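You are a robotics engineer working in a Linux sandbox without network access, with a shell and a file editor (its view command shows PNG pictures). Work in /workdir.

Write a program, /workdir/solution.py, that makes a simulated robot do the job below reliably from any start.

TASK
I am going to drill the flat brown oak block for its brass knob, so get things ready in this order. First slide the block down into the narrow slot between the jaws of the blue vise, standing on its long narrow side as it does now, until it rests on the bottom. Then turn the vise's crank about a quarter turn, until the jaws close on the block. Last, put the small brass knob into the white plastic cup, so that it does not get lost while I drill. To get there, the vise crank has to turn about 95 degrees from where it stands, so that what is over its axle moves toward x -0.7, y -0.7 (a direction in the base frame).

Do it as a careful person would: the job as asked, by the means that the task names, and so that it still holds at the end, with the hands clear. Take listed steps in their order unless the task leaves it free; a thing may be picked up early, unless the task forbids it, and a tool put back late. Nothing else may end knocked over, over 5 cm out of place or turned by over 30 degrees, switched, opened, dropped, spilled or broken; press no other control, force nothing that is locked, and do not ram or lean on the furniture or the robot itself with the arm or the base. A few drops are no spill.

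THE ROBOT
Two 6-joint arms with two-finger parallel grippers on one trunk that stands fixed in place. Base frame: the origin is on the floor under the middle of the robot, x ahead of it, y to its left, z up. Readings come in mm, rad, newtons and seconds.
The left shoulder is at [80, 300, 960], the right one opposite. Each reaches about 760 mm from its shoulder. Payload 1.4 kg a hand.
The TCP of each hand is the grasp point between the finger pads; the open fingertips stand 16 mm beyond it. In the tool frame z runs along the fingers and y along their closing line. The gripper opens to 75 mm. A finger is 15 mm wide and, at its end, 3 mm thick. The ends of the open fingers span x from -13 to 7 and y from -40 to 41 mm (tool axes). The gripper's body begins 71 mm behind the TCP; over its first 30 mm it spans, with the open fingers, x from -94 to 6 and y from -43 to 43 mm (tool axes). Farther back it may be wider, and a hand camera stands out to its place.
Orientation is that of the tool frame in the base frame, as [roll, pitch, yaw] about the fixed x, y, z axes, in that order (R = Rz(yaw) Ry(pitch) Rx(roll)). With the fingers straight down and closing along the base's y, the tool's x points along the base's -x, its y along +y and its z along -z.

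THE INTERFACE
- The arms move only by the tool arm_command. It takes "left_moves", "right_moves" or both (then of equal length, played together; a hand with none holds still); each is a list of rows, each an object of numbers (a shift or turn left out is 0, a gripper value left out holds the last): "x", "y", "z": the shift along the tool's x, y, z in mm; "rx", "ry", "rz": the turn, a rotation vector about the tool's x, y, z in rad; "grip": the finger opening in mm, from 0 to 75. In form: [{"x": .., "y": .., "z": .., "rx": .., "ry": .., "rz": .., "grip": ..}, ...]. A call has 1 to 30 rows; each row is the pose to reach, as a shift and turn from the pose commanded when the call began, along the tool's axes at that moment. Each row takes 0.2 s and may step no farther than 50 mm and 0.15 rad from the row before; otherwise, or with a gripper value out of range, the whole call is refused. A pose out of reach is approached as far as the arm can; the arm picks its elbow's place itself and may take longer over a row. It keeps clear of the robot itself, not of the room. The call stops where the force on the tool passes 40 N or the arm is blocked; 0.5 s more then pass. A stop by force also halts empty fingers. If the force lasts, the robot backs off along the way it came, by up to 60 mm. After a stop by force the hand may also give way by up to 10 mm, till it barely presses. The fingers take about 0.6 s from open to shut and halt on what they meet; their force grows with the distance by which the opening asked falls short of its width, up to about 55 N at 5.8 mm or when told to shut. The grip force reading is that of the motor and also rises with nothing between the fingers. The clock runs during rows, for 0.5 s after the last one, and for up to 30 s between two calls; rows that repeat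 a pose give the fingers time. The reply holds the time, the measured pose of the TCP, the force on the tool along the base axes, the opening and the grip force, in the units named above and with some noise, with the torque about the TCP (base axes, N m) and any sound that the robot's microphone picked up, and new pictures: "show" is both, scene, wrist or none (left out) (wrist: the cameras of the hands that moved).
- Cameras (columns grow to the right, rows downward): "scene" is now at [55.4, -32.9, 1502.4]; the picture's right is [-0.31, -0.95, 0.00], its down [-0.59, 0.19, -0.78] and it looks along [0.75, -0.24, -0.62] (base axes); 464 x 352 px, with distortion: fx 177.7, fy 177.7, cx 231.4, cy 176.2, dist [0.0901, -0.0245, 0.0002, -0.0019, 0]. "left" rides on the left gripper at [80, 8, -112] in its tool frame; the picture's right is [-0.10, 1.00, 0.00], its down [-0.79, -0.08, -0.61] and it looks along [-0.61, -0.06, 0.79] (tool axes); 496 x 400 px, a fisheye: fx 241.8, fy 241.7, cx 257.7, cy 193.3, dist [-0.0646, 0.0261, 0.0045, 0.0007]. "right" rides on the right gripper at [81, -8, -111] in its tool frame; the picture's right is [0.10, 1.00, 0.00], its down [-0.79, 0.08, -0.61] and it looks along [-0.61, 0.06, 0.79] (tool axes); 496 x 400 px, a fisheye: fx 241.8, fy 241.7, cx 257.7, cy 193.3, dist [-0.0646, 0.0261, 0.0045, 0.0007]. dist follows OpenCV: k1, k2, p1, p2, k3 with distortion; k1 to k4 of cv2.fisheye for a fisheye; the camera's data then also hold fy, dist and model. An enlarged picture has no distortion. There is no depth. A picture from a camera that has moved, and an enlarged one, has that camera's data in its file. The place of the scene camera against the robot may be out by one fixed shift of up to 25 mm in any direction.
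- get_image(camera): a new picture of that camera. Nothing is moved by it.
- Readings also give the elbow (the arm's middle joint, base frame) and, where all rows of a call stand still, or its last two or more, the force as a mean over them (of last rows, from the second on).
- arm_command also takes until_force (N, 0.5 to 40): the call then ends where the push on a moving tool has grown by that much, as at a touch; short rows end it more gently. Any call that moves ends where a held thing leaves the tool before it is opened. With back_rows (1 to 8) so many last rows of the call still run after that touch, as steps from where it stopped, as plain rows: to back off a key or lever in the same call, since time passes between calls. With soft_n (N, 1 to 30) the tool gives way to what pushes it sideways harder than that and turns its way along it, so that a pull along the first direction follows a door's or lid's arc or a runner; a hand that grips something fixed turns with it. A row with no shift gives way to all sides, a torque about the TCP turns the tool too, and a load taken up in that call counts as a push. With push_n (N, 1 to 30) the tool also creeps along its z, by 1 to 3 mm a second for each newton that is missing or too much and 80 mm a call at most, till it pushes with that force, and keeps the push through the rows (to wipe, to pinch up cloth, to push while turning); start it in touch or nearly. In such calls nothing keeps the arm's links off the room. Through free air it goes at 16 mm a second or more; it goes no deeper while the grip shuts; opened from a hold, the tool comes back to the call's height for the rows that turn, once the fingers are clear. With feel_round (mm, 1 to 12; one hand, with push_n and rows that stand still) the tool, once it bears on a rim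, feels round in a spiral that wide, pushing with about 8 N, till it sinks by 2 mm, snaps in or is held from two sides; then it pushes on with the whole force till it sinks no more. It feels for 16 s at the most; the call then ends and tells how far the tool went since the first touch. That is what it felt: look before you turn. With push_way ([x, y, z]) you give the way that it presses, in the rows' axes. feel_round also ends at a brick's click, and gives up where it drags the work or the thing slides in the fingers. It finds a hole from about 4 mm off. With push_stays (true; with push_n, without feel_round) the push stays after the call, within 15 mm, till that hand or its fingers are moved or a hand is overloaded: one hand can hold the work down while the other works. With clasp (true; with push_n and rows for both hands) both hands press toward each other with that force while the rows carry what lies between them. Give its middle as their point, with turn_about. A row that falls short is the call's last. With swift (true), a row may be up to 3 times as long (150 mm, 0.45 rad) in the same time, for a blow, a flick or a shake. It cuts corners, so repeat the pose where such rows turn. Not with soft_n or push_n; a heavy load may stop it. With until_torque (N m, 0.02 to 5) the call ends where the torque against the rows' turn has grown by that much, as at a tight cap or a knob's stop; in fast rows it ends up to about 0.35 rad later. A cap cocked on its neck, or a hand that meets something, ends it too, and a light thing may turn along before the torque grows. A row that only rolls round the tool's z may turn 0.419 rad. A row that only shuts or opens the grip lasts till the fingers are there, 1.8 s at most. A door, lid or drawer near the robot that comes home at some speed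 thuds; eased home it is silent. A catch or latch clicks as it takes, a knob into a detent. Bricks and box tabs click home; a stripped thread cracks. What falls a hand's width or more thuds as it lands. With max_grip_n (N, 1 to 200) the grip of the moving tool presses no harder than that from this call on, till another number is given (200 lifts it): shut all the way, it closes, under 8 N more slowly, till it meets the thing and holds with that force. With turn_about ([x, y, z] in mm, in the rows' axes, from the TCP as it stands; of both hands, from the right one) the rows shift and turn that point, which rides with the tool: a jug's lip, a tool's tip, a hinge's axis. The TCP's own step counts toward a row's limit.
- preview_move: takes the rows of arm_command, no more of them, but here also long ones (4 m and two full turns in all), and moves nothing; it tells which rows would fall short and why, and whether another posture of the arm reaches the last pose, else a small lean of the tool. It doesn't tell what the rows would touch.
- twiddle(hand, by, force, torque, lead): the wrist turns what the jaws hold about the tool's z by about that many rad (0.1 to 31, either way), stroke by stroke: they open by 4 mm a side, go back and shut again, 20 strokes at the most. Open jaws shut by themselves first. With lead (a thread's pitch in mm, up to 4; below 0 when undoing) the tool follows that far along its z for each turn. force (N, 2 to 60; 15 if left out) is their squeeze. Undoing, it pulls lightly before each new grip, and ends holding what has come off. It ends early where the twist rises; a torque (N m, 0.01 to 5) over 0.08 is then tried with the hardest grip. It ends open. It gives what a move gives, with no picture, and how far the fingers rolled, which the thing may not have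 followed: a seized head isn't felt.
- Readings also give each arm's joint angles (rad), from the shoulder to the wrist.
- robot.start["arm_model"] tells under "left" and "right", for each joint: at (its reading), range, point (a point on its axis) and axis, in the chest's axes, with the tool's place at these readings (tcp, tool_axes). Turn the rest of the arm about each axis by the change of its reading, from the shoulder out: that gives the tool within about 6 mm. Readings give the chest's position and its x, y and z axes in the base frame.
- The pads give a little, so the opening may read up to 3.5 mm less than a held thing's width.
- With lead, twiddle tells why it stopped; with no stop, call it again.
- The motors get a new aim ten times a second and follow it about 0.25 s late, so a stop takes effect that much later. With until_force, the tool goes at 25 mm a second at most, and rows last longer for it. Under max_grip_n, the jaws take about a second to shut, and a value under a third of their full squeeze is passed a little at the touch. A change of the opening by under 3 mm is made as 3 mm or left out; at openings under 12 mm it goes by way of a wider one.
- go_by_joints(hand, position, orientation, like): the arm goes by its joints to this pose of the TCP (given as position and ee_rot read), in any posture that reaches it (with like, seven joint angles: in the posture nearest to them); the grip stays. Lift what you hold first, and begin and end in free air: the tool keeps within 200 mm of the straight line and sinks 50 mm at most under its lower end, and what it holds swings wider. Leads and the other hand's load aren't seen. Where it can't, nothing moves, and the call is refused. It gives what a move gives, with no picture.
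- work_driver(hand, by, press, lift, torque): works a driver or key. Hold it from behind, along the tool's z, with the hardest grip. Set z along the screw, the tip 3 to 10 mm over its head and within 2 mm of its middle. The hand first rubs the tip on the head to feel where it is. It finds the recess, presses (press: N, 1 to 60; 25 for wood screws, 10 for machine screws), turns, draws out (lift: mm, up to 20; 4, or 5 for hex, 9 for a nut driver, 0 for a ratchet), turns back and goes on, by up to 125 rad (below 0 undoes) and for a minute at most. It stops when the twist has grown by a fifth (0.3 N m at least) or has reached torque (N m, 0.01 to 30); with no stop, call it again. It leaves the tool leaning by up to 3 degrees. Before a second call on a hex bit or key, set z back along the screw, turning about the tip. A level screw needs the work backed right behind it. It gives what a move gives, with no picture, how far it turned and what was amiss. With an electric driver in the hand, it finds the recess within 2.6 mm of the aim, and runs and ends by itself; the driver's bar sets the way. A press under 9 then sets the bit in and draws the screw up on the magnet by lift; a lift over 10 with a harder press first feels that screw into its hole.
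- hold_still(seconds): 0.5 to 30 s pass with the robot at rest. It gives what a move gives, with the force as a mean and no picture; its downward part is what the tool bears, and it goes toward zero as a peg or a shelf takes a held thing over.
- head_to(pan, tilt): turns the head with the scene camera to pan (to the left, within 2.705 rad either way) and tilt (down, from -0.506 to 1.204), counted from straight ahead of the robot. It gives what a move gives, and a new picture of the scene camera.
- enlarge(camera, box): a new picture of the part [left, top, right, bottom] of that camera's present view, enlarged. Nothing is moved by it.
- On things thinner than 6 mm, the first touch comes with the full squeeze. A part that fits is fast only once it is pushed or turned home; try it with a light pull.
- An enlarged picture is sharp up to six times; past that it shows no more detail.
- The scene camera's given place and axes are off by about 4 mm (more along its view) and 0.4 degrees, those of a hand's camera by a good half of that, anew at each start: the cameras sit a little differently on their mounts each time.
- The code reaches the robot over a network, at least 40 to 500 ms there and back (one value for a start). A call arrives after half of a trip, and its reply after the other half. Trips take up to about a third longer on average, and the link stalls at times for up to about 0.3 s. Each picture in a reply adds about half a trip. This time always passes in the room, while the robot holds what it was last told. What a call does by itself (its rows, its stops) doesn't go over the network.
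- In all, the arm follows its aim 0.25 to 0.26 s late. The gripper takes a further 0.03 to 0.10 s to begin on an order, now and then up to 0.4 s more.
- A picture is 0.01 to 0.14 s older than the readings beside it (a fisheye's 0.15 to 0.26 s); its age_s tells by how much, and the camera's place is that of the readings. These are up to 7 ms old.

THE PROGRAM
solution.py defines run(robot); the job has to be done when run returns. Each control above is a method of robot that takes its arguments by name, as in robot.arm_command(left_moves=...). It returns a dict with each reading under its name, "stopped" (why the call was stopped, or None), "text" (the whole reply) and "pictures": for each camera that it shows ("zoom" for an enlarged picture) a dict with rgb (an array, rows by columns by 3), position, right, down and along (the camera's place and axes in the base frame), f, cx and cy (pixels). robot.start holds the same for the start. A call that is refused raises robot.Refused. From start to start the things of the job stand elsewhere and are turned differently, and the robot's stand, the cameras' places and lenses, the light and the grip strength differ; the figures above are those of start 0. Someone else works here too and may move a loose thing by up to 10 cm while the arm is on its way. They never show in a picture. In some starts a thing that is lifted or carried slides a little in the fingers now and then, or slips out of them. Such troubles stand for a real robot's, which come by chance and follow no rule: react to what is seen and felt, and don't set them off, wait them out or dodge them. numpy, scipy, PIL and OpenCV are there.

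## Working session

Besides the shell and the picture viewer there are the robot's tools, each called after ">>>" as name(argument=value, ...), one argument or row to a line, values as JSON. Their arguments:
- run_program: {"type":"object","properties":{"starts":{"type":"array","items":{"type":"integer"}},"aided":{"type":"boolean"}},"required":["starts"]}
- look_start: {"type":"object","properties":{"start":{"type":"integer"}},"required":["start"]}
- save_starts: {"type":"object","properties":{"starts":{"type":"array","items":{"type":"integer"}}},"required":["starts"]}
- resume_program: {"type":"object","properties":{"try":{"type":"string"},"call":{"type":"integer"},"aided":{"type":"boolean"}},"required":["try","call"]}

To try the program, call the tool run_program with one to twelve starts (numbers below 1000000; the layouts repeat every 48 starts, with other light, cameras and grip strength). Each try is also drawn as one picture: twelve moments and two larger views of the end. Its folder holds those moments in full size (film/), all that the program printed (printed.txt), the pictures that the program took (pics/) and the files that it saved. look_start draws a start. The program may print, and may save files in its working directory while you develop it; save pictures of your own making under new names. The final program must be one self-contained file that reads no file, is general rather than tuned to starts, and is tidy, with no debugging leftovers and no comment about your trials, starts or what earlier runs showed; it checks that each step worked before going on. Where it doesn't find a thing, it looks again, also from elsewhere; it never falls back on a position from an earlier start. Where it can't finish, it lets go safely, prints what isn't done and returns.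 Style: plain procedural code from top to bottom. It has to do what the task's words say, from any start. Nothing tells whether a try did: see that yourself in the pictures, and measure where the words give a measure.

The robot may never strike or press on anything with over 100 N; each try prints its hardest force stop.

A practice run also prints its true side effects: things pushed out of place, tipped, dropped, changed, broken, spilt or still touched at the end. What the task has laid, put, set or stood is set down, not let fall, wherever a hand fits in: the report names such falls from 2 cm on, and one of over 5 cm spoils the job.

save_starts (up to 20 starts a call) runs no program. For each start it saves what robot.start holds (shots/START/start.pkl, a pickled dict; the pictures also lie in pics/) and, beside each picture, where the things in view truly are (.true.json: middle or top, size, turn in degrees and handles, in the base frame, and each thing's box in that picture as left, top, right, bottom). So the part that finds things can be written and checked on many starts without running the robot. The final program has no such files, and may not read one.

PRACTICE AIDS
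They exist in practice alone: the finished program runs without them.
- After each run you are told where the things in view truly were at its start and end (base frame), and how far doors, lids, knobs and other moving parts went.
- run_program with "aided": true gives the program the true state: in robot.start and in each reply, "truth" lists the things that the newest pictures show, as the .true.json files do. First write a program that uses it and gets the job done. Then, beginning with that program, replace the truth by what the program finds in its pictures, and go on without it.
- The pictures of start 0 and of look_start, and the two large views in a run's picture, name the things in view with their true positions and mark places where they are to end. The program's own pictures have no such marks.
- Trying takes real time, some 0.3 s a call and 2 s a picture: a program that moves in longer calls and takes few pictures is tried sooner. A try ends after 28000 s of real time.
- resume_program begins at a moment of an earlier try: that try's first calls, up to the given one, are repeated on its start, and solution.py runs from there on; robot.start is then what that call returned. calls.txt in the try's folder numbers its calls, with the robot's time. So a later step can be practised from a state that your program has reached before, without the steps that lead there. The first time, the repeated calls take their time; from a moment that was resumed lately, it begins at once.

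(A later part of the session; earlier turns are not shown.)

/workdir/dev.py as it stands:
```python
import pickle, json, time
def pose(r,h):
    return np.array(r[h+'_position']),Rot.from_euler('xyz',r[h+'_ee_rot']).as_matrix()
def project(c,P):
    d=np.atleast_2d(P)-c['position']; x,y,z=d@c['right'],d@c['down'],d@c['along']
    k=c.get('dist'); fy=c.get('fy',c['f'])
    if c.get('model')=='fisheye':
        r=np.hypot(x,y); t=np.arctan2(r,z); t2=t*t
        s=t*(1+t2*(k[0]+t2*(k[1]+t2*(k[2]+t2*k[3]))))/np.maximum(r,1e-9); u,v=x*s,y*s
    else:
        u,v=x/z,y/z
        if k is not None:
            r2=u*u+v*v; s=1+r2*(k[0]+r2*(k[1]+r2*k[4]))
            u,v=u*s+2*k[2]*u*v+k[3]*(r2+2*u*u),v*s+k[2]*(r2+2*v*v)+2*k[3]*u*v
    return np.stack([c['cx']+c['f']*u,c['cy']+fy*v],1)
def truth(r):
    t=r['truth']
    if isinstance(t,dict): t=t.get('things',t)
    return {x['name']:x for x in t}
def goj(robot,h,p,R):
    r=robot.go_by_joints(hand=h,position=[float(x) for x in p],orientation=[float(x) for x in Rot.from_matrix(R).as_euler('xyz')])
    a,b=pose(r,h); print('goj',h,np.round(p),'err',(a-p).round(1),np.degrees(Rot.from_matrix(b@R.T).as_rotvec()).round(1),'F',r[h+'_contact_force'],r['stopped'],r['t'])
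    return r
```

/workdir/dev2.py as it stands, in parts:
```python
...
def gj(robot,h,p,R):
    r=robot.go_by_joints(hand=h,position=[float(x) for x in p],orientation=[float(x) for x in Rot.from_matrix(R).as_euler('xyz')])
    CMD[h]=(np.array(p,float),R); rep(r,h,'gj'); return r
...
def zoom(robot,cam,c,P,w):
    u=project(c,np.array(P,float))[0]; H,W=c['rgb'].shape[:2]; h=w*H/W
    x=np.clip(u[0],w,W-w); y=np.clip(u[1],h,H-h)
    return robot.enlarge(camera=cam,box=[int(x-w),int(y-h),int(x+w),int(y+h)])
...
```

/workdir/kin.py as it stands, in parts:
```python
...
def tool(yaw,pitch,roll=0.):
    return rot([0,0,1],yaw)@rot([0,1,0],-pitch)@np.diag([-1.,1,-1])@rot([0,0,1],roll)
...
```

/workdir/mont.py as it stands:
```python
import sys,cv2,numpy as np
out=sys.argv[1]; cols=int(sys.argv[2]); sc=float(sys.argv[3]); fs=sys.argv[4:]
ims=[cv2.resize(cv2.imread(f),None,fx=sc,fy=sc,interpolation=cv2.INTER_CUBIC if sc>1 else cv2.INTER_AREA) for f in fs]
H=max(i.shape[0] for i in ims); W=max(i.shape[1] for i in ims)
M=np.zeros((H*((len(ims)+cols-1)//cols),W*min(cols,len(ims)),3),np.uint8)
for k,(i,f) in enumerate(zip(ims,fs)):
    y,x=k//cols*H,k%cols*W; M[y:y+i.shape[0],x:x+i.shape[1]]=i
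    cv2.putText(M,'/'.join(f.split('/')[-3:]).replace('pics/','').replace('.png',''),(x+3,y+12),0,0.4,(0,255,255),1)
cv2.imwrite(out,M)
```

>>> run_program(
  starts=[0,1,2,3,5,6,8,9],
  aided=true,
)

```text
start 0: the program ran to its end; ended at 26 s after 14 calls; force stops 2, the hardest at 58 N; side effects: none; picture: runs/017_start0/film.png
truly, at the start (base frame, mm): oak block middle [625.0, -195.0, 917.0], turned -123.0 degrees; vise jaws top [731.0, -66.0, 958.0], turned -135.0 degrees; vise crank middle [625.0, 40.0, 960.0], turned to 0.0 degrees (shut 0.0, open 360.0); cabinet knob middle [595.0, -343.0, 893.0], turned 73.0 degrees; oil measuring cup middle [728.0, -378.0, 930.0], turned 27.0 degrees; drive sprocket middle [508.0, -454.0, 886.0], turned 45.0 degrees; drive sprocket middle [409.0, -553.0, 886.0], turned 45.0 degrees; rag cabinet top drawer middle [631.0, -419.0, 713.0], slid to -0.0 (shut 0.0, open 392.0); valve cover middle [557.0, -645.0, 902.0], turned 45.0 degrees; vise jaw middle [700.0, -35.0, 968.0], slid to 0.0 (shut 0.0, open 42.0)
truly, at the end (base frame, mm): oak block middle [625.0, -195.0, 917.0], turned -123.0 degrees; vise jaws top [731.0, -66.0, 958.0], turned -135.0 degrees; vise crank middle [608.0, 17.0, 939.0], turned to 71.8 degrees (shut 0.0, open 360.0); cabinet knob middle [595.0, -343.0, 893.0], turned 73.0 degrees; oil measuring cup middle [728.0, -378.0, 930.0], turned 27.0 degrees; drive sprocket middle [409.0, -553.0, 886.0], turned 45.0 degrees; vise jaw middle [703.0, -38.0, 968.0], slid to 4.1 (shut 0.0, open 42.0); drive sprocket middle [508.0, -454.0, 886.0], turned 45.0 degrees; valve cover middle [557.0, -645.0, 902.0], turned 45.0 degrees; washer heat dial middle [-1.0, -819.0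, 800.0], turned to -0.0 degrees (shut 0.0, open 80.0)
truly, parts that move: vise crank turns from 0 (shut) to 360 (open) degrees: 0 at the start, 0 to 71.8 on the way, 71.8 at the end; rag cabinet top drawer slides from 0 (shut) to 392 (open) mm: -0 at the start, -0 to -0 on the way, -0 at the end; vise jaw slides from 0 (shut) to 42 (open) mm: 0 at the start, 0 to 4.1 on the way, 4.1 at the end; washer heat dial turns from 0 (shut) to 80 (open) degrees: -0 at the start, -0 to -0 on the way, -0 at the end
VAR deg/row 1.0 axial 0
aim 25 read 27 F [7. 2. 2.] 21.4 
aim 50 read 71 F [-26.  16.  10.] 20.3 
aim 75 read 72 F [ 4. -3. -6.] 20.3 stopped in row 3 (left hand): the force on the tool passed i
     crank 71.8 jaw 1.1

start 1: the program ran to its end; ended at 21 s after 14 calls; force stops 2, the hardest at 51 N; side effects: none; picture: runs/017_start1/film.png
truly, at the start (base frame, mm): oak block middle [638.0, -119.0, 917.0], turned -111.0 degrees; vise jaws top [731.0, 4.0, 958.0], turned -135.0 degrees; vise crank middle [625.0, 111.0, 960.0], turned to 0.0 degrees (shut 0.0, open 360.0); cabinet knob middle [552.0, -279.0, 893.0], turned -167.0 degrees; oil measuring cup middle [699.0, -315.0, 930.0], turned -113.0 degrees; drive sprocket middle [490.0, -401.0, 886.0], turned 45.0 degrees; drive sprocket middle [391.0, -500.0, 886.0], turned 45.0 degrees; rag cabinet top drawer middle [631.0, -349.0, 713.0], slid to -0.0 (shut 0.0, open 392.0); valve cover middle [540.0, -592.0, 902.0], turned 45.0 degrees; vise jaw middle [700.0, 36.0, 968.0], slid to 0.0 (shut 0.0, open 42.0)
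truly, at the end (base frame, mm): oak block middle [638.0, -119.0, 917.0], turned -111.0 degrees; vise jaws top [731.0, 4.0, 958.0], turned -135.0 degrees; vise crank middle [606.0, 91.0, 942.0], turned to 66.0 degrees (shut 0.0, open 360.0); cabinet knob middle [552.0, -279.0, 893.0], turned -167.0 degrees; oil measuring cup middle [699.0, -315.0, 930.0], turned -113.0 degrees; drive sprocket middle [391.0, -500.0, 886.0], turned 45.0 degrees; vise jaw middle [700.0, 35.0, 968.0], slid to 1.0 (shut 0.0, open 42.0); drive sprocket middle [490.0, -401.0, 886.0], turned 45.0 degrees; valve cover middle [540.0, -592.0, 902.0], turned 45.0 degrees; washer heat dial middle [-1.0, -748.0, 800.0], turned to -0.0 degrees (shut 0.0, open 80.0)
truly, parts that move: vise crank turns from 0 (shut) to 360 (open) degrees: 0 at the start, -1 to 72 on the way, 66 at the end; rag cabinet top drawer slides from 0 (shut) to 392 (open) mm: -0 at the start, -0 to -0 on the way, -0 at the end; vise jaw slides from 0 (shut) to 42 (open) mm: 0 at the start, 0 to 4.4 on the way, 1 at the end; washer heat dial turns from 0 (shut) to 80 (open) degrees: -0 at the start, -0 to -0 on the way, -0 at the end
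VAR deg/row 4.0 axial 0
aim 28 read 27 F [6. 3. 2.] 21.2 
aim 56 read 65 F [ 22. -10.   1.] 20.9 
aim 84 read 69 F [12. -5. -0.] 20.2 stopped in row 2 (left hand): the force on the tool passed i
     crank 66.0 jaw 4.4

start 2: the program ran to its end; ended at 34 s after 15 calls; force stops 0; side effects: none; picture: runs/017_start2/film.png
truly, at the start (base frame, mm): oak block middle [562.0, -251.0, 917.0], turned 38.0 degrees; vise jaws top [731.0, -66.0, 958.0], turned -135.0 degrees; vise crank middle [625.0, 40.0, 960.0], turned to 0.0 degrees (shut 0.0, open 360.0); cabinet knob middle [477.0, -343.0, 893.0], turned -15.0 degrees; oil measuring cup middle [716.0, -291.0, 930.0], turned -177.0 degrees; drive sprocket middle [457.0, -504.0, 886.0], turned 45.0 degrees; drive sprocket middle [359.0, -603.0, 886.0], turned 45.0 degrees; rag cabinet top drawer middle [631.0, -419.0, 713.0], slid to -0.0 (shut 0.0, open 392.0); vise jaw middle [700.0, -35.0, 968.0], slid to 0.0 (shut 0.0, open 42.0); valve cover middle [507.0, -695.0, 902.0], turned 45.0 degrees
truly, at the end (base frame, mm): oak block middle [562.0, -251.0, 917.0], turned 38.0 degrees; vise jaws top [731.0, -66.0, 958.0], turned -135.0 degrees; vise crank middle [605.0, 18.0, 925.0], turned to 99.4 degrees (shut 0.0, open 360.0); cabinet knob middle [477.0, -343.0, 893.0], turned -15.0 degrees; oil measuring cup middle [716.0, -291.0, 930.0], turned -177.0 degrees; drive sprocket middle [359.0, -603.0, 886.0], turned 45.0 degrees; vise jaw middle [701.0, -36.0, 968.0], slid to 1.3 (shut 0.0, open 42.0); drive sprocket middle [457.0, -504.0, 886.0], turned 45.0 degrees; valve cover middle [507.0, -695.0, 902.0], turned 45.0 degrees
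truly, parts that move: vise crank turns from 0 (shut) to 360 (open) degrees: 0 at the start, 0 to 99.4 on the way, 99.4 at the end; rag cabinet top drawer slides from 0 (shut) to 392 (open) mm: -0 at the start, -0 to -0 on the way, -0 at the end; vise jaw slides from 0 (shut) to 42 (open) mm: 0 at the start, 0 to 1.3 on the way, 1.3 at the end
VAR deg/row 1.0 axial 6
aim 25 read 25 F [2. 6. 4.] 21.8 
aim 50 read 51 F [-2.  5.  4.] 21.8 
aim 75 read 78 F [-1.  4.  3.] 21.8 
aim 100 read 104 F [-2.  3.  3.] 21.8 
     crank 99.4 jaw 1.3

start 3: the program ran to its end; ended at 34 s after 15 calls; force stops 0; side effects: none; picture: runs/017_start3/film.png
truly, at the start (base frame, mm): oak block middle [623.0, -139.0, 917.0], turned 31.0 degrees; vise jaws top [696.0, -31.0, 958.0], turned -135.0 degrees; vise crank middle [589.0, 75.0, 960.0], turned to 0.0 degrees (shut 0.0, open 360.0); cabinet knob middle [487.0, -276.0, 893.0], turned -164.0 degrees; oil measuring cup middle [570.0, -327.0, 930.0], turned -152.0 degrees; drive sprocket middle [450.0, -441.0, 886.0], turned 45.0 degrees; drive sprocket middle [351.0, -540.0, 886.0], turned 45.0 degrees; rag cabinet top drawer middle [596.0, -384.0, 713.0], slid to -0.0 (shut 0.0, open 392.0); valve cover middle [500.0, -631.0, 902.0], turned 45.0 degrees; vise jaw middle [664.0, 0.0, 968.0], slid to 0.0 (shut 0.0, open 42.0)
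truly, at the end (base frame, mm): oak block middle [623.0, -139.0, 917.0], turned 31.0 degrees; vise jaws top [696.0, -31.0, 958.0], turned -135.0 degrees; vise crank middle [570.0, 54.0, 923.0], turned to 103.1 degrees (shut 0.0, open 360.0); cabinet knob middle [487.0, -276.0, 893.0], turned -164.0 degrees; oil measuring cup middle [570.0, -327.0, 930.0], turned -152.0 degrees; drive sprocket middle [351.0, -540.0, 886.0], turned 45.0 degrees; vise jaw middle [665.0, -1.0, 968.0], slid to 1.5 (shut 0.0, open 42.0); drive sprocket middle [450.0, -441.0, 886.0], turned 45.0 degrees; valve cover middle [500.0, -631.0, 902.0], turned 45.0 degrees; washer heat dial middle [-37.0, -784.0, 800.0], turned to -0.0 degrees (shut 0.0, open 80.0)
truly, parts that move: vise crank turns from 0 (shut) to 360 (open) degrees: 0 at the start, -1.3 to 103.1 on the way, 103.1 at the end; rag cabinet top drawer slides from 0 (shut) to 392 (open) mm: -0 at the start, -0 to -0 on the way, -0 at the end; vise jaw slides from 0 (shut) to 42 (open) mm: 0 at the start, 0 to 1.5 on the way, 1.5 at the end; washer heat dial turns from 0 (shut) to 80 (open) degrees: -0 at the start, -0 to -0 on the way, -0 at the end
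VAR deg/row 1.0 axial -6
aim 25 read 24 F [ 8. -2.  4.] 21.2 
aim 50 read 47 F [6. 0. 3.] 21.2 
aim 75 read 70 F [ 2. -1.  6.] 21.2 
aim 100 read 96 F [ 1. -1.  8.] 21.2 
     crank 103.1 jaw 1.5

start 5: the program ran to its end; ended at 18 s after 14 calls; force stops 1, the hardest at 40 N; side effects: none; picture: runs/017_start5/film.png
truly, at the start (base frame, mm): oak block middle [580.0, -168.0, 917.0], turned 46.0 degrees; vise jaws top [696.0, -31.0, 958.0], turned -135.0 degrees; vise crank middle [589.0, 75.0, 960.0], turned to 0.0 degrees (shut 0.0, open 360.0); cabinet knob middle [549.0, -362.0, 893.0], turned 45.0 degrees; oil measuring cup middle [703.0, -273.0, 930.0], turned 90.0 degrees; drive sprocket middle [461.0, -430.0, 886.0], turned 45.0 degrees; drive sprocket middle [362.0, -529.0, 886.0], turned 45.0 degrees; rag cabinet top drawer middle [596.0, -384.0, 713.0], slid to -0.0 (shut 0.0, open 392.0); valve cover middle [511.0, -621.0, 902.0], turned 45.0 degrees; vise jaw middle [664.0, 0.0, 968.0], slid to 0.0 (shut 0.0, open 42.0)
truly, at the end (base frame, mm): oak block middle [580.0, -168.0, 917.0], turned 46.0 degrees; vise jaws top [696.0, -31.0, 958.0], turned -135.0 degrees; vise crank middle [572.0, 53.0, 940.0], turned to 69.5 degrees (shut 0.0, open 360.0); cabinet knob middle [549.0, -362.0, 893.0], turned 45.0 degrees; oil measuring cup middle [703.0, -273.0, 930.0], turned 90.0 degrees; drive sprocket middle [362.0, -529.0, 886.0], turned 45.0 degrees; vise jaw middle [667.0, -2.0, 968.0], slid to 4.0 (shut 0.0, open 42.0); drive sprocket middle [461.0, -430.0, 886.0], turned 45.0 degrees; valve cover middle [511.0, -621.0, 902.0], turned 45.0 degrees; washer heat dial middle [-37.0, -784.0, 800.0], turned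 to -0.0 degrees (shut 0.0, open 80.0)
truly, parts that move: vise crank turns from 0 (shut) to 360 (open) degrees: 0 at the start, 0 to 69.5 on the way, 69.5 at the end; rag cabinet top drawer slides from 0 (shut) to 392 (open) mm: -0 at the start, -0 to -0 on the way, -0 at the end; vise jaw slides from 0 (shut) to 42 (open) mm: 0 at the start, 0 to 4.6 on the way, 4 at the end; washer heat dial turns from 0 (shut) to 80 (open) degrees: -0 at the start, -0 to -0 on the way, -0 at the end
VAR deg/row 4.0 axial 6
aim 28 read 34 F [-0.  6.  3.] 20.3 
aim 56 read 65 F [2. 1. 0.] 20.3 
aim 84 read 84 F [ 0.  0. -1.] 0.0 stopped in row 3 (left hand): the held thing left the tool; 
     crank 69.5 jaw 4.6

start 6: the program ran to its end; ended at 20 s after 15 calls; force stops 0; side effects: none; picture: runs/017_start6/film.png
truly, at the start (base frame, mm): oak block middle [554.0, -197.0, 917.0], turned 72.0 degrees; vise jaws top [731.0, 4.0, 958.0], turned -135.0 degrees; vise crank middle [625.0, 111.0, 960.0], turned to 0.0 degrees (shut 0.0, open 360.0); cabinet knob middle [448.0, -291.0, 893.0], turned 135.0 degrees; oil measuring cup middle [629.0, -366.0, 930.0], turned -134.0 degrees; drive sprocket middle [386.0, -505.0, 886.0], turned 45.0 degrees; drive sprocket middle [287.0, -604.0, 886.0], turned 45.0 degrees; rag cabinet top drawer middle [631.0, -349.0, 713.0], slid to -0.0 (shut 0.0, open 392.0); vise jaw middle [700.0, 36.0, 968.0], slid to 0.0 (shut 0.0, open 42.0); valve cover middle [436.0, -696.0, 902.0], turned 45.0 degrees
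truly, at the end (base frame, mm): oak block middle [554.0, -197.0, 917.0], turned 72.0 degrees; vise jaws top [731.0, 4.0, 958.0], turned -135.0 degrees; vise crank middle [607.0, 90.0, 917.0], turned to 114.8 degrees (shut 0.0, open 360.0); cabinet knob middle [448.0, -291.0, 893.0], turned 135.0 degrees; oil measuring cup middle [629.0, -366.0, 930.0], turned -134.0 degrees; drive sprocket middle [287.0, -604.0, 886.0], turned 45.0 degrees; vise jaw middle [701.0, 35.0, 968.0], slid to 1.4 (shut 0.0, open 42.0); drive sprocket middle [386.0, -505.0, 886.0], turned 45.0 degrees; valve cover middle [436.0, -696.0, 902.0], turned 45.0 degrees; washer heat dial middle [-1.0, -748.0, 800.0], turned to -0.0 degrees (shut 0.0, open 80.0)
truly, parts that move: vise crank turns from 0 (shut) to 360 (open) degrees: 0 at the start, -0.6 to 114.8 on the way, 114.8 at the end; rag cabinet top drawer slides from 0 (shut) to 392 (open) mm: -0 at the start, -0 to -0 on the way, -0 at the end; vise jaw slides from 0 (shut) to 42 (open) mm: 0 at the start, 0 to 1.4 on the way, 1.4 at the end; washer heat dial turns from 0 (shut) to 80 (open) degrees: -0 at the start, -0 to -0 on the way, -0 at the end
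VAR deg/row 4.0 axial -6
aim 28 read 27 F [14. -3.  1.] 21.4 
aim 56 read 54 F [19. -6.  1.] 21.2 
aim 84 read 81 F [18. -6.  3.] 21.1 
aim 112 read 114 F [15. -8.  7.] 21.0 
     crank 114.8 jaw 1.4

start 8: the program ran to its end; ended at 69 s after 20 calls; force stops 0; side effects: none; picture: runs/017_start8/film.png
truly, at the start (base frame, mm): oak block middle [642.0, -95.0, 917.0], turned -138.0 degrees; vise jaws top [731.0, 4.0, 958.0], turned -135.0 degrees; vise crank middle [625.0, 111.0, 960.0], turned to 0.0 degrees (shut 0.0, open 360.0); cabinet knob middle [590.0, -204.0, 893.0], turned 46.0 degrees; oil measuring cup middle [609.0, -313.0, 930.0], turned 8.0 degrees; drive sprocket middle [483.0, -408.0, 886.0], turned 45.0 degrees; drive sprocket middle [384.0, -507.0, 886.0], turned 45.0 degrees; rag cabinet top drawer middle [631.0, -349.0, 713.0], slid to -0.0 (shut 0.0, open 392.0); valve cover middle [532.0, -599.0, 902.0], turned 45.0 degrees; vise jaw middle [700.0, 36.0, 968.0], slid to 0.0 (shut 0.0, open 42.0)
truly, at the end (base frame, mm): oak block middle [642.0, -95.0, 917.0], turned -138.0 degrees; vise jaws top [731.0, 4.0, 958.0], turned -135.0 degrees; vise crank middle [605.0, 89.0, 923.0], turned to 102.8 degrees (shut 0.0, open 360.0); cabinet knob middle [590.0, -204.0, 893.0], turned 46.0 degrees; oil measuring cup middle [609.0, -313.0, 930.0], turned 8.0 degrees; drive sprocket middle [384.0, -507.0, 886.0], turned 45.0 degrees; vise jaw middle [701.0, 35.0, 968.0], slid to 1.4 (shut 0.0, open 42.0); drive sprocket middle [483.0, -408.0, 886.0], turned 45.0 degrees; valve cover middle [532.0, -599.0, 902.0], turned 45.0 degrees; washer heat dial middle [-1.0, -748.0, 800.0], turned to -0.0 degrees (shut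 0.0, open 80.0); sponge middle [887.0, -80.0, 896.0]
truly, parts that move: vise crank turns from 0 (shut) to 360 (open) degrees: 0 at the start, -0.4 to 102.8 on the way, 102.8 at the end; rag cabinet top drawer slides from 0 (shut) to 392 (open) mm: -0 at the start, -0 to -0 on the way, -0 at the end; vise jaw slides from 0 (shut) to 42 (open) mm: 0 at the start, 0 to 1.4 on the way, 1.4 at the end; washer heat dial turns from 0 (shut) to 80 (open) degrees: -0 at the start, -0 to -0 on the way, -0 at the end
VAR deg/row 0.4 axial 0
aim 101 read 98 F [1. 1. 5.] 21.3 
     crank 102.8 jaw 1.4

start 9: the program ran to its end; ended at 24 s after 14 calls; force stops 2, the hardest at 125 N; side effects: none; picture: runs/017_start9/film.png
truly, at the start (base frame, mm): oak block middle [630.0, -124.0, 917.0], turned 5.0 degrees; vise jaws top [731.0, 4.0, 958.0], turned -135.0 degrees; vise crank middle [625.0, 111.0, 960.0], turned to 0.0 degrees (shut 0.0, open 360.0); cabinet knob middle [566.0, -303.0, 893.0], turned 139.0 degrees; oil measuring cup middle [739.0, -220.0, 930.0], turned 46.0 degrees; drive sprocket middle [482.0, -409.0, 886.0], turned 45.0 degrees; drive sprocket middle [383.0, -508.0, 886.0], turned 45.0 degrees; rag cabinet top drawer middle [631.0, -349.0, 713.0], slid to -0.0 (shut 0.0, open 392.0); valve cover middle [532.0, -600.0, 902.0], turned 45.0 degrees; vise jaw middle [700.0, 36.0, 968.0], slid to 0.0 (shut 0.0, open 42.0)
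truly, at the end (base frame, mm): oak block middle [630.0, -124.0, 917.0], turned 5.0 degrees; vise jaws top [731.0, 4.0, 958.0], turned -135.0 degrees; vise crank middle [607.0, 90.0, 918.0], turned to 114.4 degrees (shut 0.0, open 360.0); cabinet knob middle [566.0, -303.0, 893.0], turned 139.0 degrees; oil measuring cup middle [739.0, -220.0, 930.0], turned 46.0 degrees; drive sprocket middle [383.0, -508.0, 886.0], turned 45.0 degrees; vise jaw middle [701.0, 34.0, 968.0], slid to 1.8 (shut 0.0, open 42.0); drive sprocket middle [482.0, -409.0, 886.0], turned 45.0 degrees; valve cover middle [532.0, -600.0, 902.0], turned 45.0 degrees; washer heat dial middle [-1.0, -748.0, 800.0], turned to -0.0 degrees (shut 0.0, open 80.0); sponge middle [887.0, -80.0, 896.0]
truly, parts that move: vise crank turns from 0 (shut) to 360 (open) degrees: 0 at the start, -1.9 to 114.4 on the way, 114.4 at the end; rag cabinet top drawer slides from 0 (shut) to 392 (open) mm: -0 at the start, -0 to -0 on the way, -0 at the end; vise jaw slides from 0 (shut) to 42 (open) mm: 0 at the start, 0 to 8.8 on the way, 1.8 at the end; washer heat dial turns from 0 (shut) to 80 (open) degrees: -0 at the start, -0 to -0 on the way, -0 at the end
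VAR deg/row 8 axial 0
aim 32 read 30 F [18. -5. -0.] 20.7 
aim 64 read 55 F [ 8. -1.  4.] 20.6 
aim 96 read 124 F [ 16. -13.  -3.] 19.0 stopped in row 4 (left hand): the force on the tool passed i
     crank 114.4 jaw 7.8
```

```bash
cd /workdir; cat > e13.py <<'E'
def run(robot):
    gj(robot,'left',[230,520,1050.],tool(0.9,0.3))
    gj(robot,'right',[230,-520,1050.],tool(-0.9,0.3))
    v=np.array([731.3,4.3,958]); n=np.array([1,-1,0])/2**.5; a=np.cross(Z,n)
    c=robot.head_to(pan=-0.25,tilt=0.7)['pictures']['scene']
    zoom(robot,'scene',c,v-300*a+100*n-78*Z,80); zoom(robot,'scene',c,v-100*a-30*n-78*Z,38); zoom(robot,'scene',c,v-130*n,38)
    for p,R in [([480,-60,1250],tool(1.3,1.57,-0.0)),([480,-100,1200],tool(1.4,1.57,-0.9)),([480,-100,1200],tool(1.4,1.57,0.7))]:
        r=gj(robot,'right',p,R); zoom(robot,'scene',c,np.array(p)-110*R[:,2],70)
    h='right'
    for p,R in [(v-170*a+40*Z,tool(0.6,1.0)),(v-200*a-100*n+60*Z,tool(0.3,1.1)),(v-100*a+80*Z,tool(0.78,1.4)),(v-110*a+30*Z,tool(0.78,1.5))]:
        r=gj(robot,h,p,R); robot.get_image(camera=h)
    gj(robot,'right',[230,-520,1050.],tool(-0.9,0.3)); h='left'
    for p,R in [(v-300*n+120*Z,tool(-0.6,1.0)),(v-270*n+47*Z,tool(-0.785,1.5)),(v-250*n+47*Z,tool(-0.785,1.57,-0.4)),(v-150*n+150*Z+100*a,tool(-0.5,0.9))]:
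        r=gj(robot,h,p,R); robot.get_image(camera=h)
E
(sed '/^if __name__/,$d' kin.py; cat dev.py dev2.py e13.py) > solution.py; time python3 vfit.py
```

```text
0 0.92; 1 0.75; 2 0.67; 3 0.64; 4 1.48; 5 1.4; 6 1.4; 7 1.3; 8 1.17; 9 1.17; 10 1.07; 11 1.07; 12 1.03; 13 1.03; {'pl_in': 21.0, 'pl_out': 24.0, 'pl_w': 50.0, 'pl_z0': 31.3, 'pl_z1': 59.7, 'mj0': -59.8, 'mj1': -28.2, 'mj_w': 51.5, 'mj_z0': 9.9, 'mj_z1': 59.4, 'mj_r': 6.8, 'lo0': -68.2, 'lo1': -27.3, 'lo_w': 27.6, 'lo_z0': -54.5, 'lo_z1': 14.3, 'lo_r': 10.4, 'fj0': 26.4, 'fj1': 56.1, 'fj_w': 48.6, 'fj_z0': 13.1, 'fj_z1': 54.7, 'fj_r': 0.0, 'bd0': 23.3, 'bd1': 128.3, 'bd_w': 32.1, 'bd_z0': -75.1, 'bd_z1': 18.4, 'bd_r': 8.2, 'bs0': 2.0, 'bs1': 151.1, 'bs_w': 69.8, 'bs_z0': -75.0, 'bs_z1': -68.4, 'bs_r': 3.5, 'an0': 60.1, 'an1': 120.0, 'an_w': 30.1, 'an_z0': 22.7, 'an_z1': 28.0, 'bar_w': 18.2, 'bar_z0': -42.7, 'bar_z1': -4.9, 'sh_w': 22.0, 'sh_z0': -3.3, 'sp_r': 10.8, 'sp0': -170.0, 'h0': -228.0, 'h1': -168.0, 'h_r': 11.0, 'arm': -162.0, 'fpl_in': 21.0, 'fpl_out': 26.3}
004_start0/pics/004_zoom.png dpos [  7.3  25.7 -19.9] drot [-0.6 -0.2 -0.8] dtcp [  7.3  23.4 -19.3]
004_start0/pics/005_zoom.png dpos [ 21.4  24.1 -17.2] drot [-0.4  0.5 -0.9] dtcp [ 20.3  21.9 -17.8]
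006_start3/pics/004_zoom.png dpos [-260.1  237.9 -233.2] drot [-14.1 -20.1  -8.5] dtcp [-241.7  205.  -186.1]
006_start24/pics/004_zoom.png dpos [ 20.7   0.  -22.6] drot [0.1 0.  0.1] dtcp [ 20.5   0.4 -22.6]
006_start3/pics/011_zoom.png dpos [13.5  3.9  1.5] drot [ 4.2  6.4 -2.5] dtcp [ 6.5  5.2 -7.2]
006_start3/pics/019_zoom.png dpos [ 6.4  4.1 -2. ] drot [-2.8 -0.6  0.8] dtcp [ 5.1  6.9 -4.6]
006_start3/pics/025_zoom.png dpos [  1.6   7.3 -11.1] drot [-4.7 -0.1 -0.4] dtcp [ 1.3  6.  -8.2]
006_start24/pics/008_zoom.png dpos [ 7.3 -9.6 -6.6] drot [1.1 0.5 0.6] dtcp [ 8.  -7.9 -9.3]
006_start24/pics/011_zoom.png dpos [ 5.9  1.4 -8.8] drot [ 0.5 -0.2 -0.4] dtcp [ 6.   0.8 -8.4]
006_start24/pics/015_zoom.png dpos [  0.1 -14.8  -1.9] drot [1.  0.9 1.7] dtcp [  3.4 -12.5  -5.1]
006_start24/pics/019_zoom.png dpos [35.8 75.9 88. ] drot [-28.8   3.1   9.7] dtcp [12.7 60.8 24.3]
006_start24/pics/026_zoom.png dpos [ 2.7  8.8 -3.8] drot [-3.9  0.3 -1. ] dtcp [  4.7   8.4 -11.8]
real	0m15.409s
user	0m18.734s
sys	0m0.464s
```

>>> run_program(
  starts=[9],
  aided=true,
)

```text
start 9: the program crashed; ended at 25 s after 28 calls; force stops 0; side effects: none; picture: runs/018_start9/film.png
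truly, at the start (base frame, mm): oak block middle [630.0, -124.0, 917.0], turned 5.0 degrees; vise jaws top [731.0, 4.0, 958.0], turned -135.0 degrees; vise crank middle [625.0, 111.0, 960.0], turned to 0.0 degrees (shut 0.0, open 360.0); cabinet knob middle [566.0, -303.0, 893.0], turned 139.0 degrees; oil measuring cup middle [739.0, -220.0, 930.0], turned 46.0 degrees; drive sprocket middle [482.0, -409.0, 886.0], turned 45.0 degrees; drive sprocket middle [383.0, -508.0, 886.0], turned 45.0 degrees; rag cabinet top drawer middle [631.0, -349.0, 713.0], slid to -0.0 (shut 0.0, open 392.0); valve cover middle [532.0, -600.0, 902.0], turned 45.0 degrees; vise jaw middle [700.0, 36.0, 968.0], slid to 0.0 (shut 0.0, open 42.0)
truly, at the end (base frame, mm): oak block middle [630.0, -124.0, 917.0], turned 5.0 degrees; vise crank middle [625.0, 111.0, 960.0], turned to 0.0 degrees (shut 0.0, open 360.0); cabinet knob middle [566.0, -303.0, 893.0], turned 139.0 degrees; oil measuring cup middle [739.0, -220.0, 930.0], turned 46.0 degrees; vise jaw middle [700.0, 36.0, 968.0], slid to 0.0 (shut 0.0, open 42.0); drive sprocket middle [383.0, -508.0, 886.0], turned 45.0 degrees; drive sprocket middle [482.0, -409.0, 886.0], turned 45.0 degrees; valve cover middle [532.0, -600.0, 902.0], turned 45.0 degrees; washer heat dial middle [-1.0, -748.0, 800.0], turned to -0.0 degrees (shut 0.0, open 80.0); sponge middle [887.0, -80.0, 896.0]
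truly, parts that move: vise crank turns from 0 (shut) to 360 (open) degrees: 0 at the start, 0 to 0 on the way, 0 at the end; rag cabinet top drawer slides from 0 (shut) to 392 (open) mm: -0 at the start, -0 to -0 on the way, -0 at the end; vise jaw slides from 0 (shut) to 42 (open) mm: 0 at the start, 0 to 0 on the way, 0 at the end; washer heat dial turns from 0 (shut) to 80 (open) degrees: -0 at the start, -0 to -0 on the way, -0 at the end
  1.4 gj l [ 232  523 1052] e [2 3 2] dq [ 0 -8 13  3  1 15] F [3 4 4] w 75.0 0 
  3.0 gj r [ 231 -521 1046] e [ 1 -1 -4] dq [ -4 -10  -7   8 -11 -13] F [-1  1 -4] w 75.0 0 
  7.3 gj r [ 479  -61 1251] e [-1 -1  1] dq [ 0 11 -7  2 -9  1] F [2 0 2] w 75.0 0 
  8.9 gj r [ 482  -98 1199] e [ 2  2 -1] dq [ -5  -5   9 -13  -9   1] F [6 1 3] w 75.0 0 
 10.8 gj r [ 477  -98 1200] e [-3  2  0] dq [ -4  12 -12   1  -6   6] F [-7  1 -4] w 75.0 0 
 12.5 gj r [ 610 -118  998] e [-1 -2  0] dq [ 4  4 -3 -6  1 -4] F [-2 -1 -3] w 75.0 0 
 14.1 gj r [ 521  -65 1016] e [ 2  2 -2] dq [  2 -13  13  -6   6   6] F [6 3 1] w 75.0 0 
 15.8 gj r [ 658  -67 1040] e [-3  0  2] dq [ -1  10  -4 -15   0  -6] F [-12  -3  -2] w 75.0 0 
 17.3 gj r [654 -71 996] e [0 3 8] dq [ -6  10  11 -11  -5   8] F [4 3 2] w 75.0 0 
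 19.3 gj r [ 231 -520 1046] e [ 1  0 -4] dq [  0 -10  -6   5   1  -6] F [ 3 -2  1] w 75.0 0 
 20.9 gj l [ 517  216 1078] e [-2  0  0] dq [ -3  12 -12   5 -11 -13] F [-7  0 -4] w 75.0 0 
 22.7 gj l [ 543  195 1013] e [2 0 8] dq [ -2   8  17 -15  -1   7] F [2 1 2] w 75.0 0 
 24.2 gj l [ 552  180 1004] e [-3 -1 -1] dq [ -4   8 -10  -2  -3   1] F [-3 -1  1] w 75.0 0 
Traceback (most recent call last):
  File "solution.py", line 106, in run
    r=gj(robot,h,p,R); robot.get_image(camera=h)
  File "solution.py", line 57, in gj
    r=robot.go_by_joints(hand=h,position=[float(x) for x in p],orientation=[float(x) for x in Rot.from_matrix(R).as_euler('xyz')])
Refused: it found no way there; nothing moved
```

View /workdir/pics/m.png

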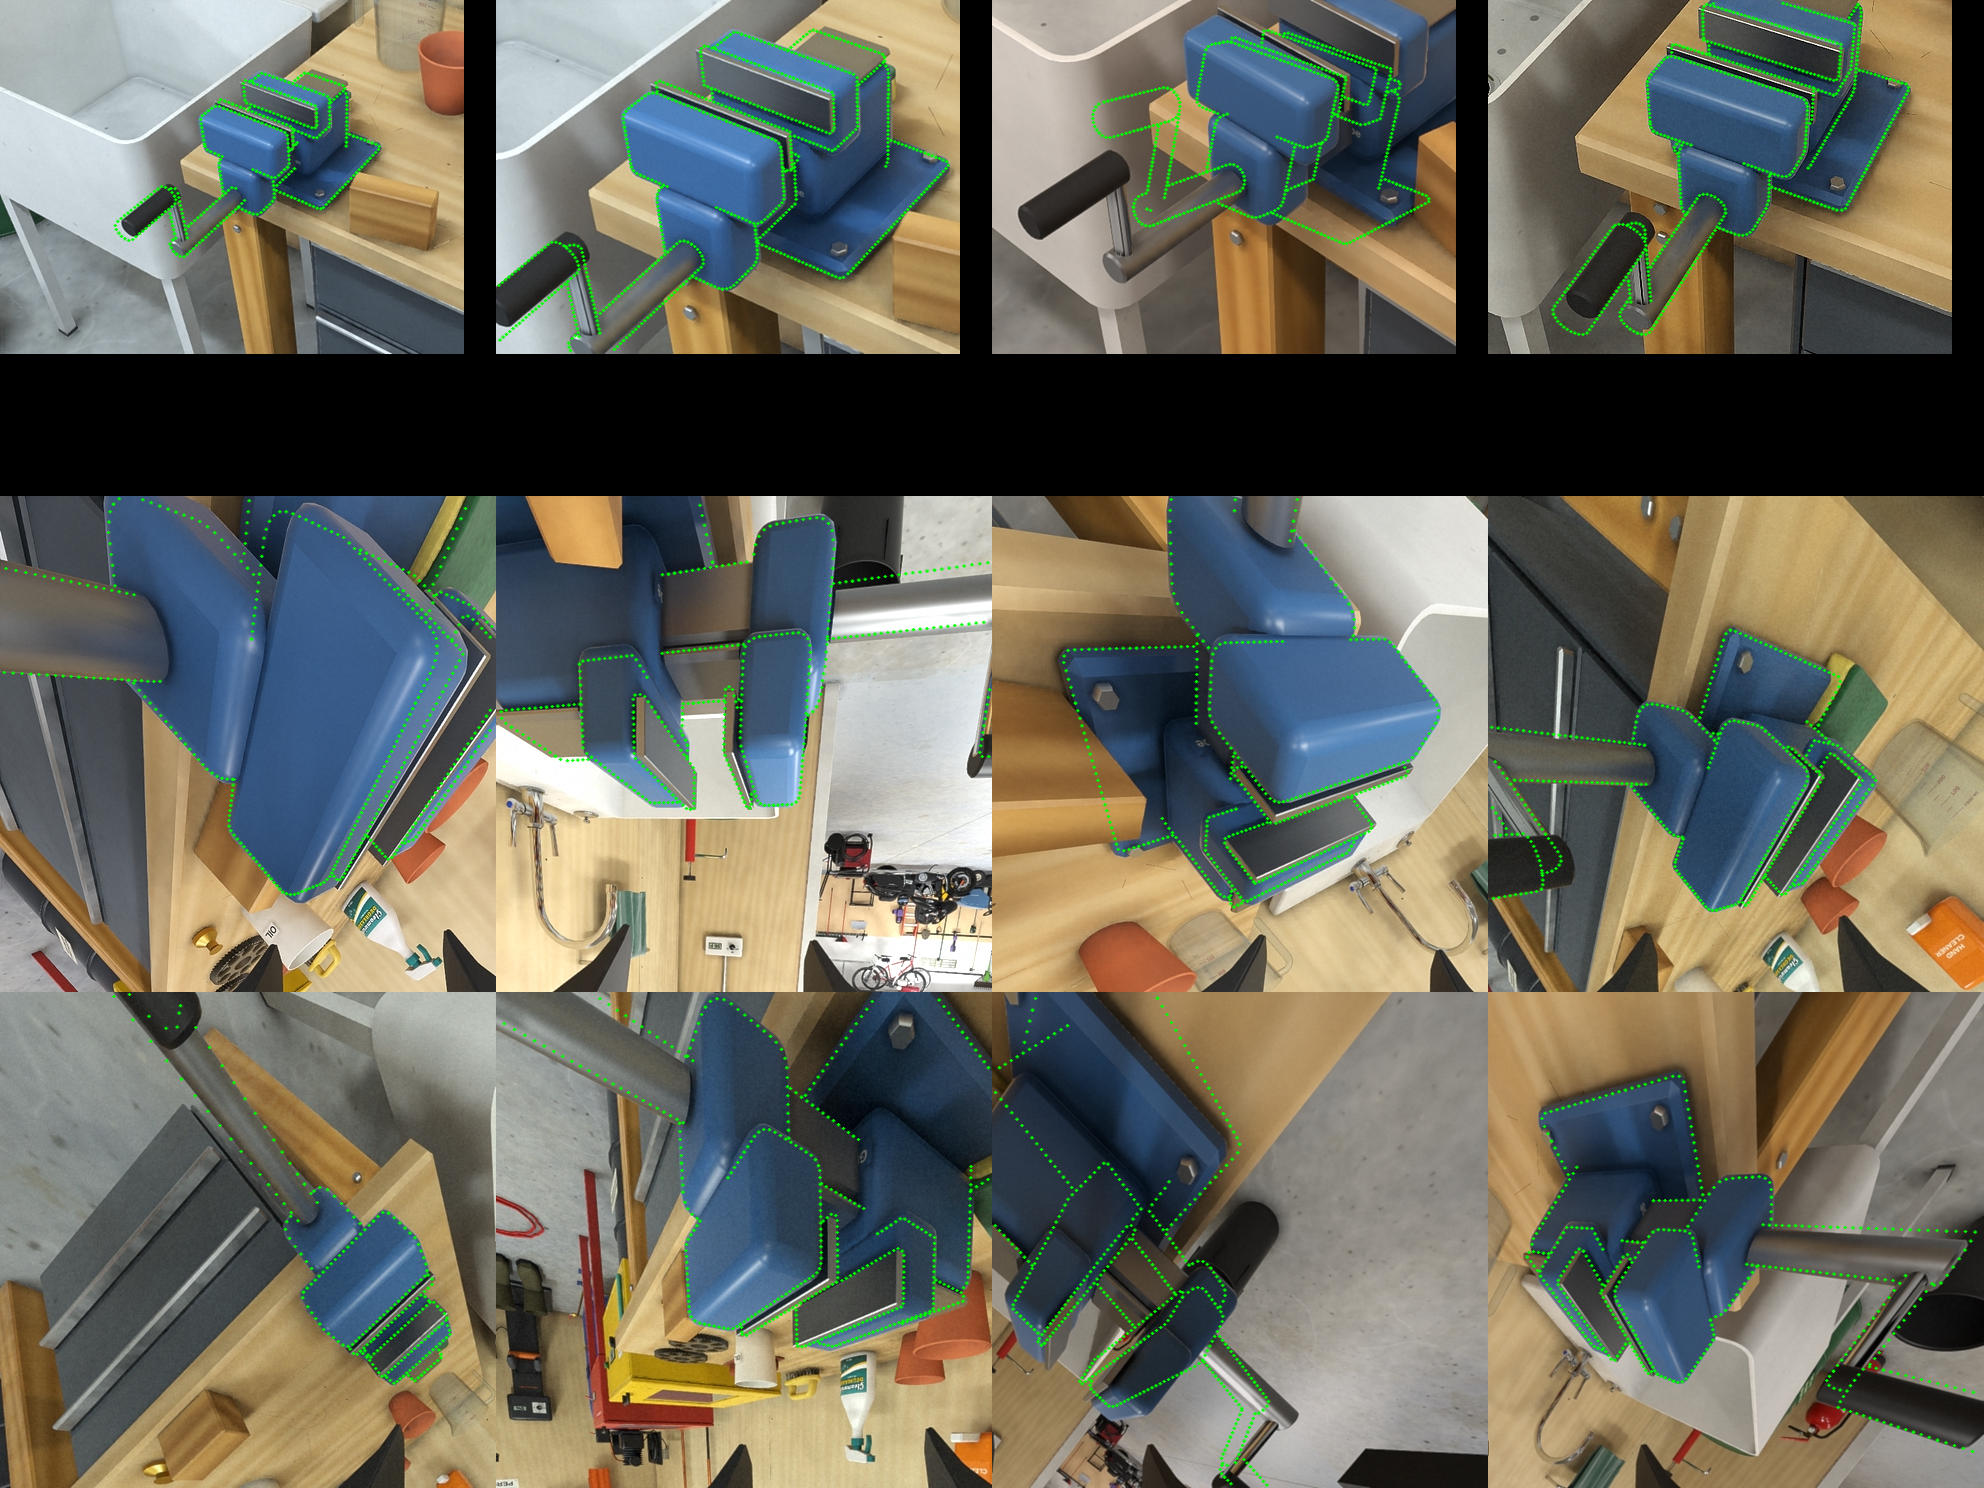

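```bash
cd /workdir; ls runs/018_start9/pics/*.png; python3 mont.py pics/m.png 4 1 $(ls runs/018_start9/pics/*.png | grep -v 000_)
```

```text
runs/018_start9/pics/000_left.png
runs/018_start9/pics/000_right.png
runs/018_start9/pics/000_scene.png
runs/018_start9/pics/003_scene.png
runs/018_start9/pics/004_zoom.png
runs/018_start9/pics/005_zoom.png
runs/018_start9/pics/006_zoom.png
runs/018_start9/pics/008_zoom.png
runs/018_start9/pics/010_zoom.png
runs/018_start9/pics/013_zoom.png
runs/018_start9/pics/015_right.png
runs/018_start9/pics/017_right.png
runs/018_start9/pics/019_right.png
runs/018_start9/pics/022_right.png
runs/018_start9/pics/025_left.png
runs/018_start9/pics/028_left.png
runs/018_start9/pics/030_left.png
```

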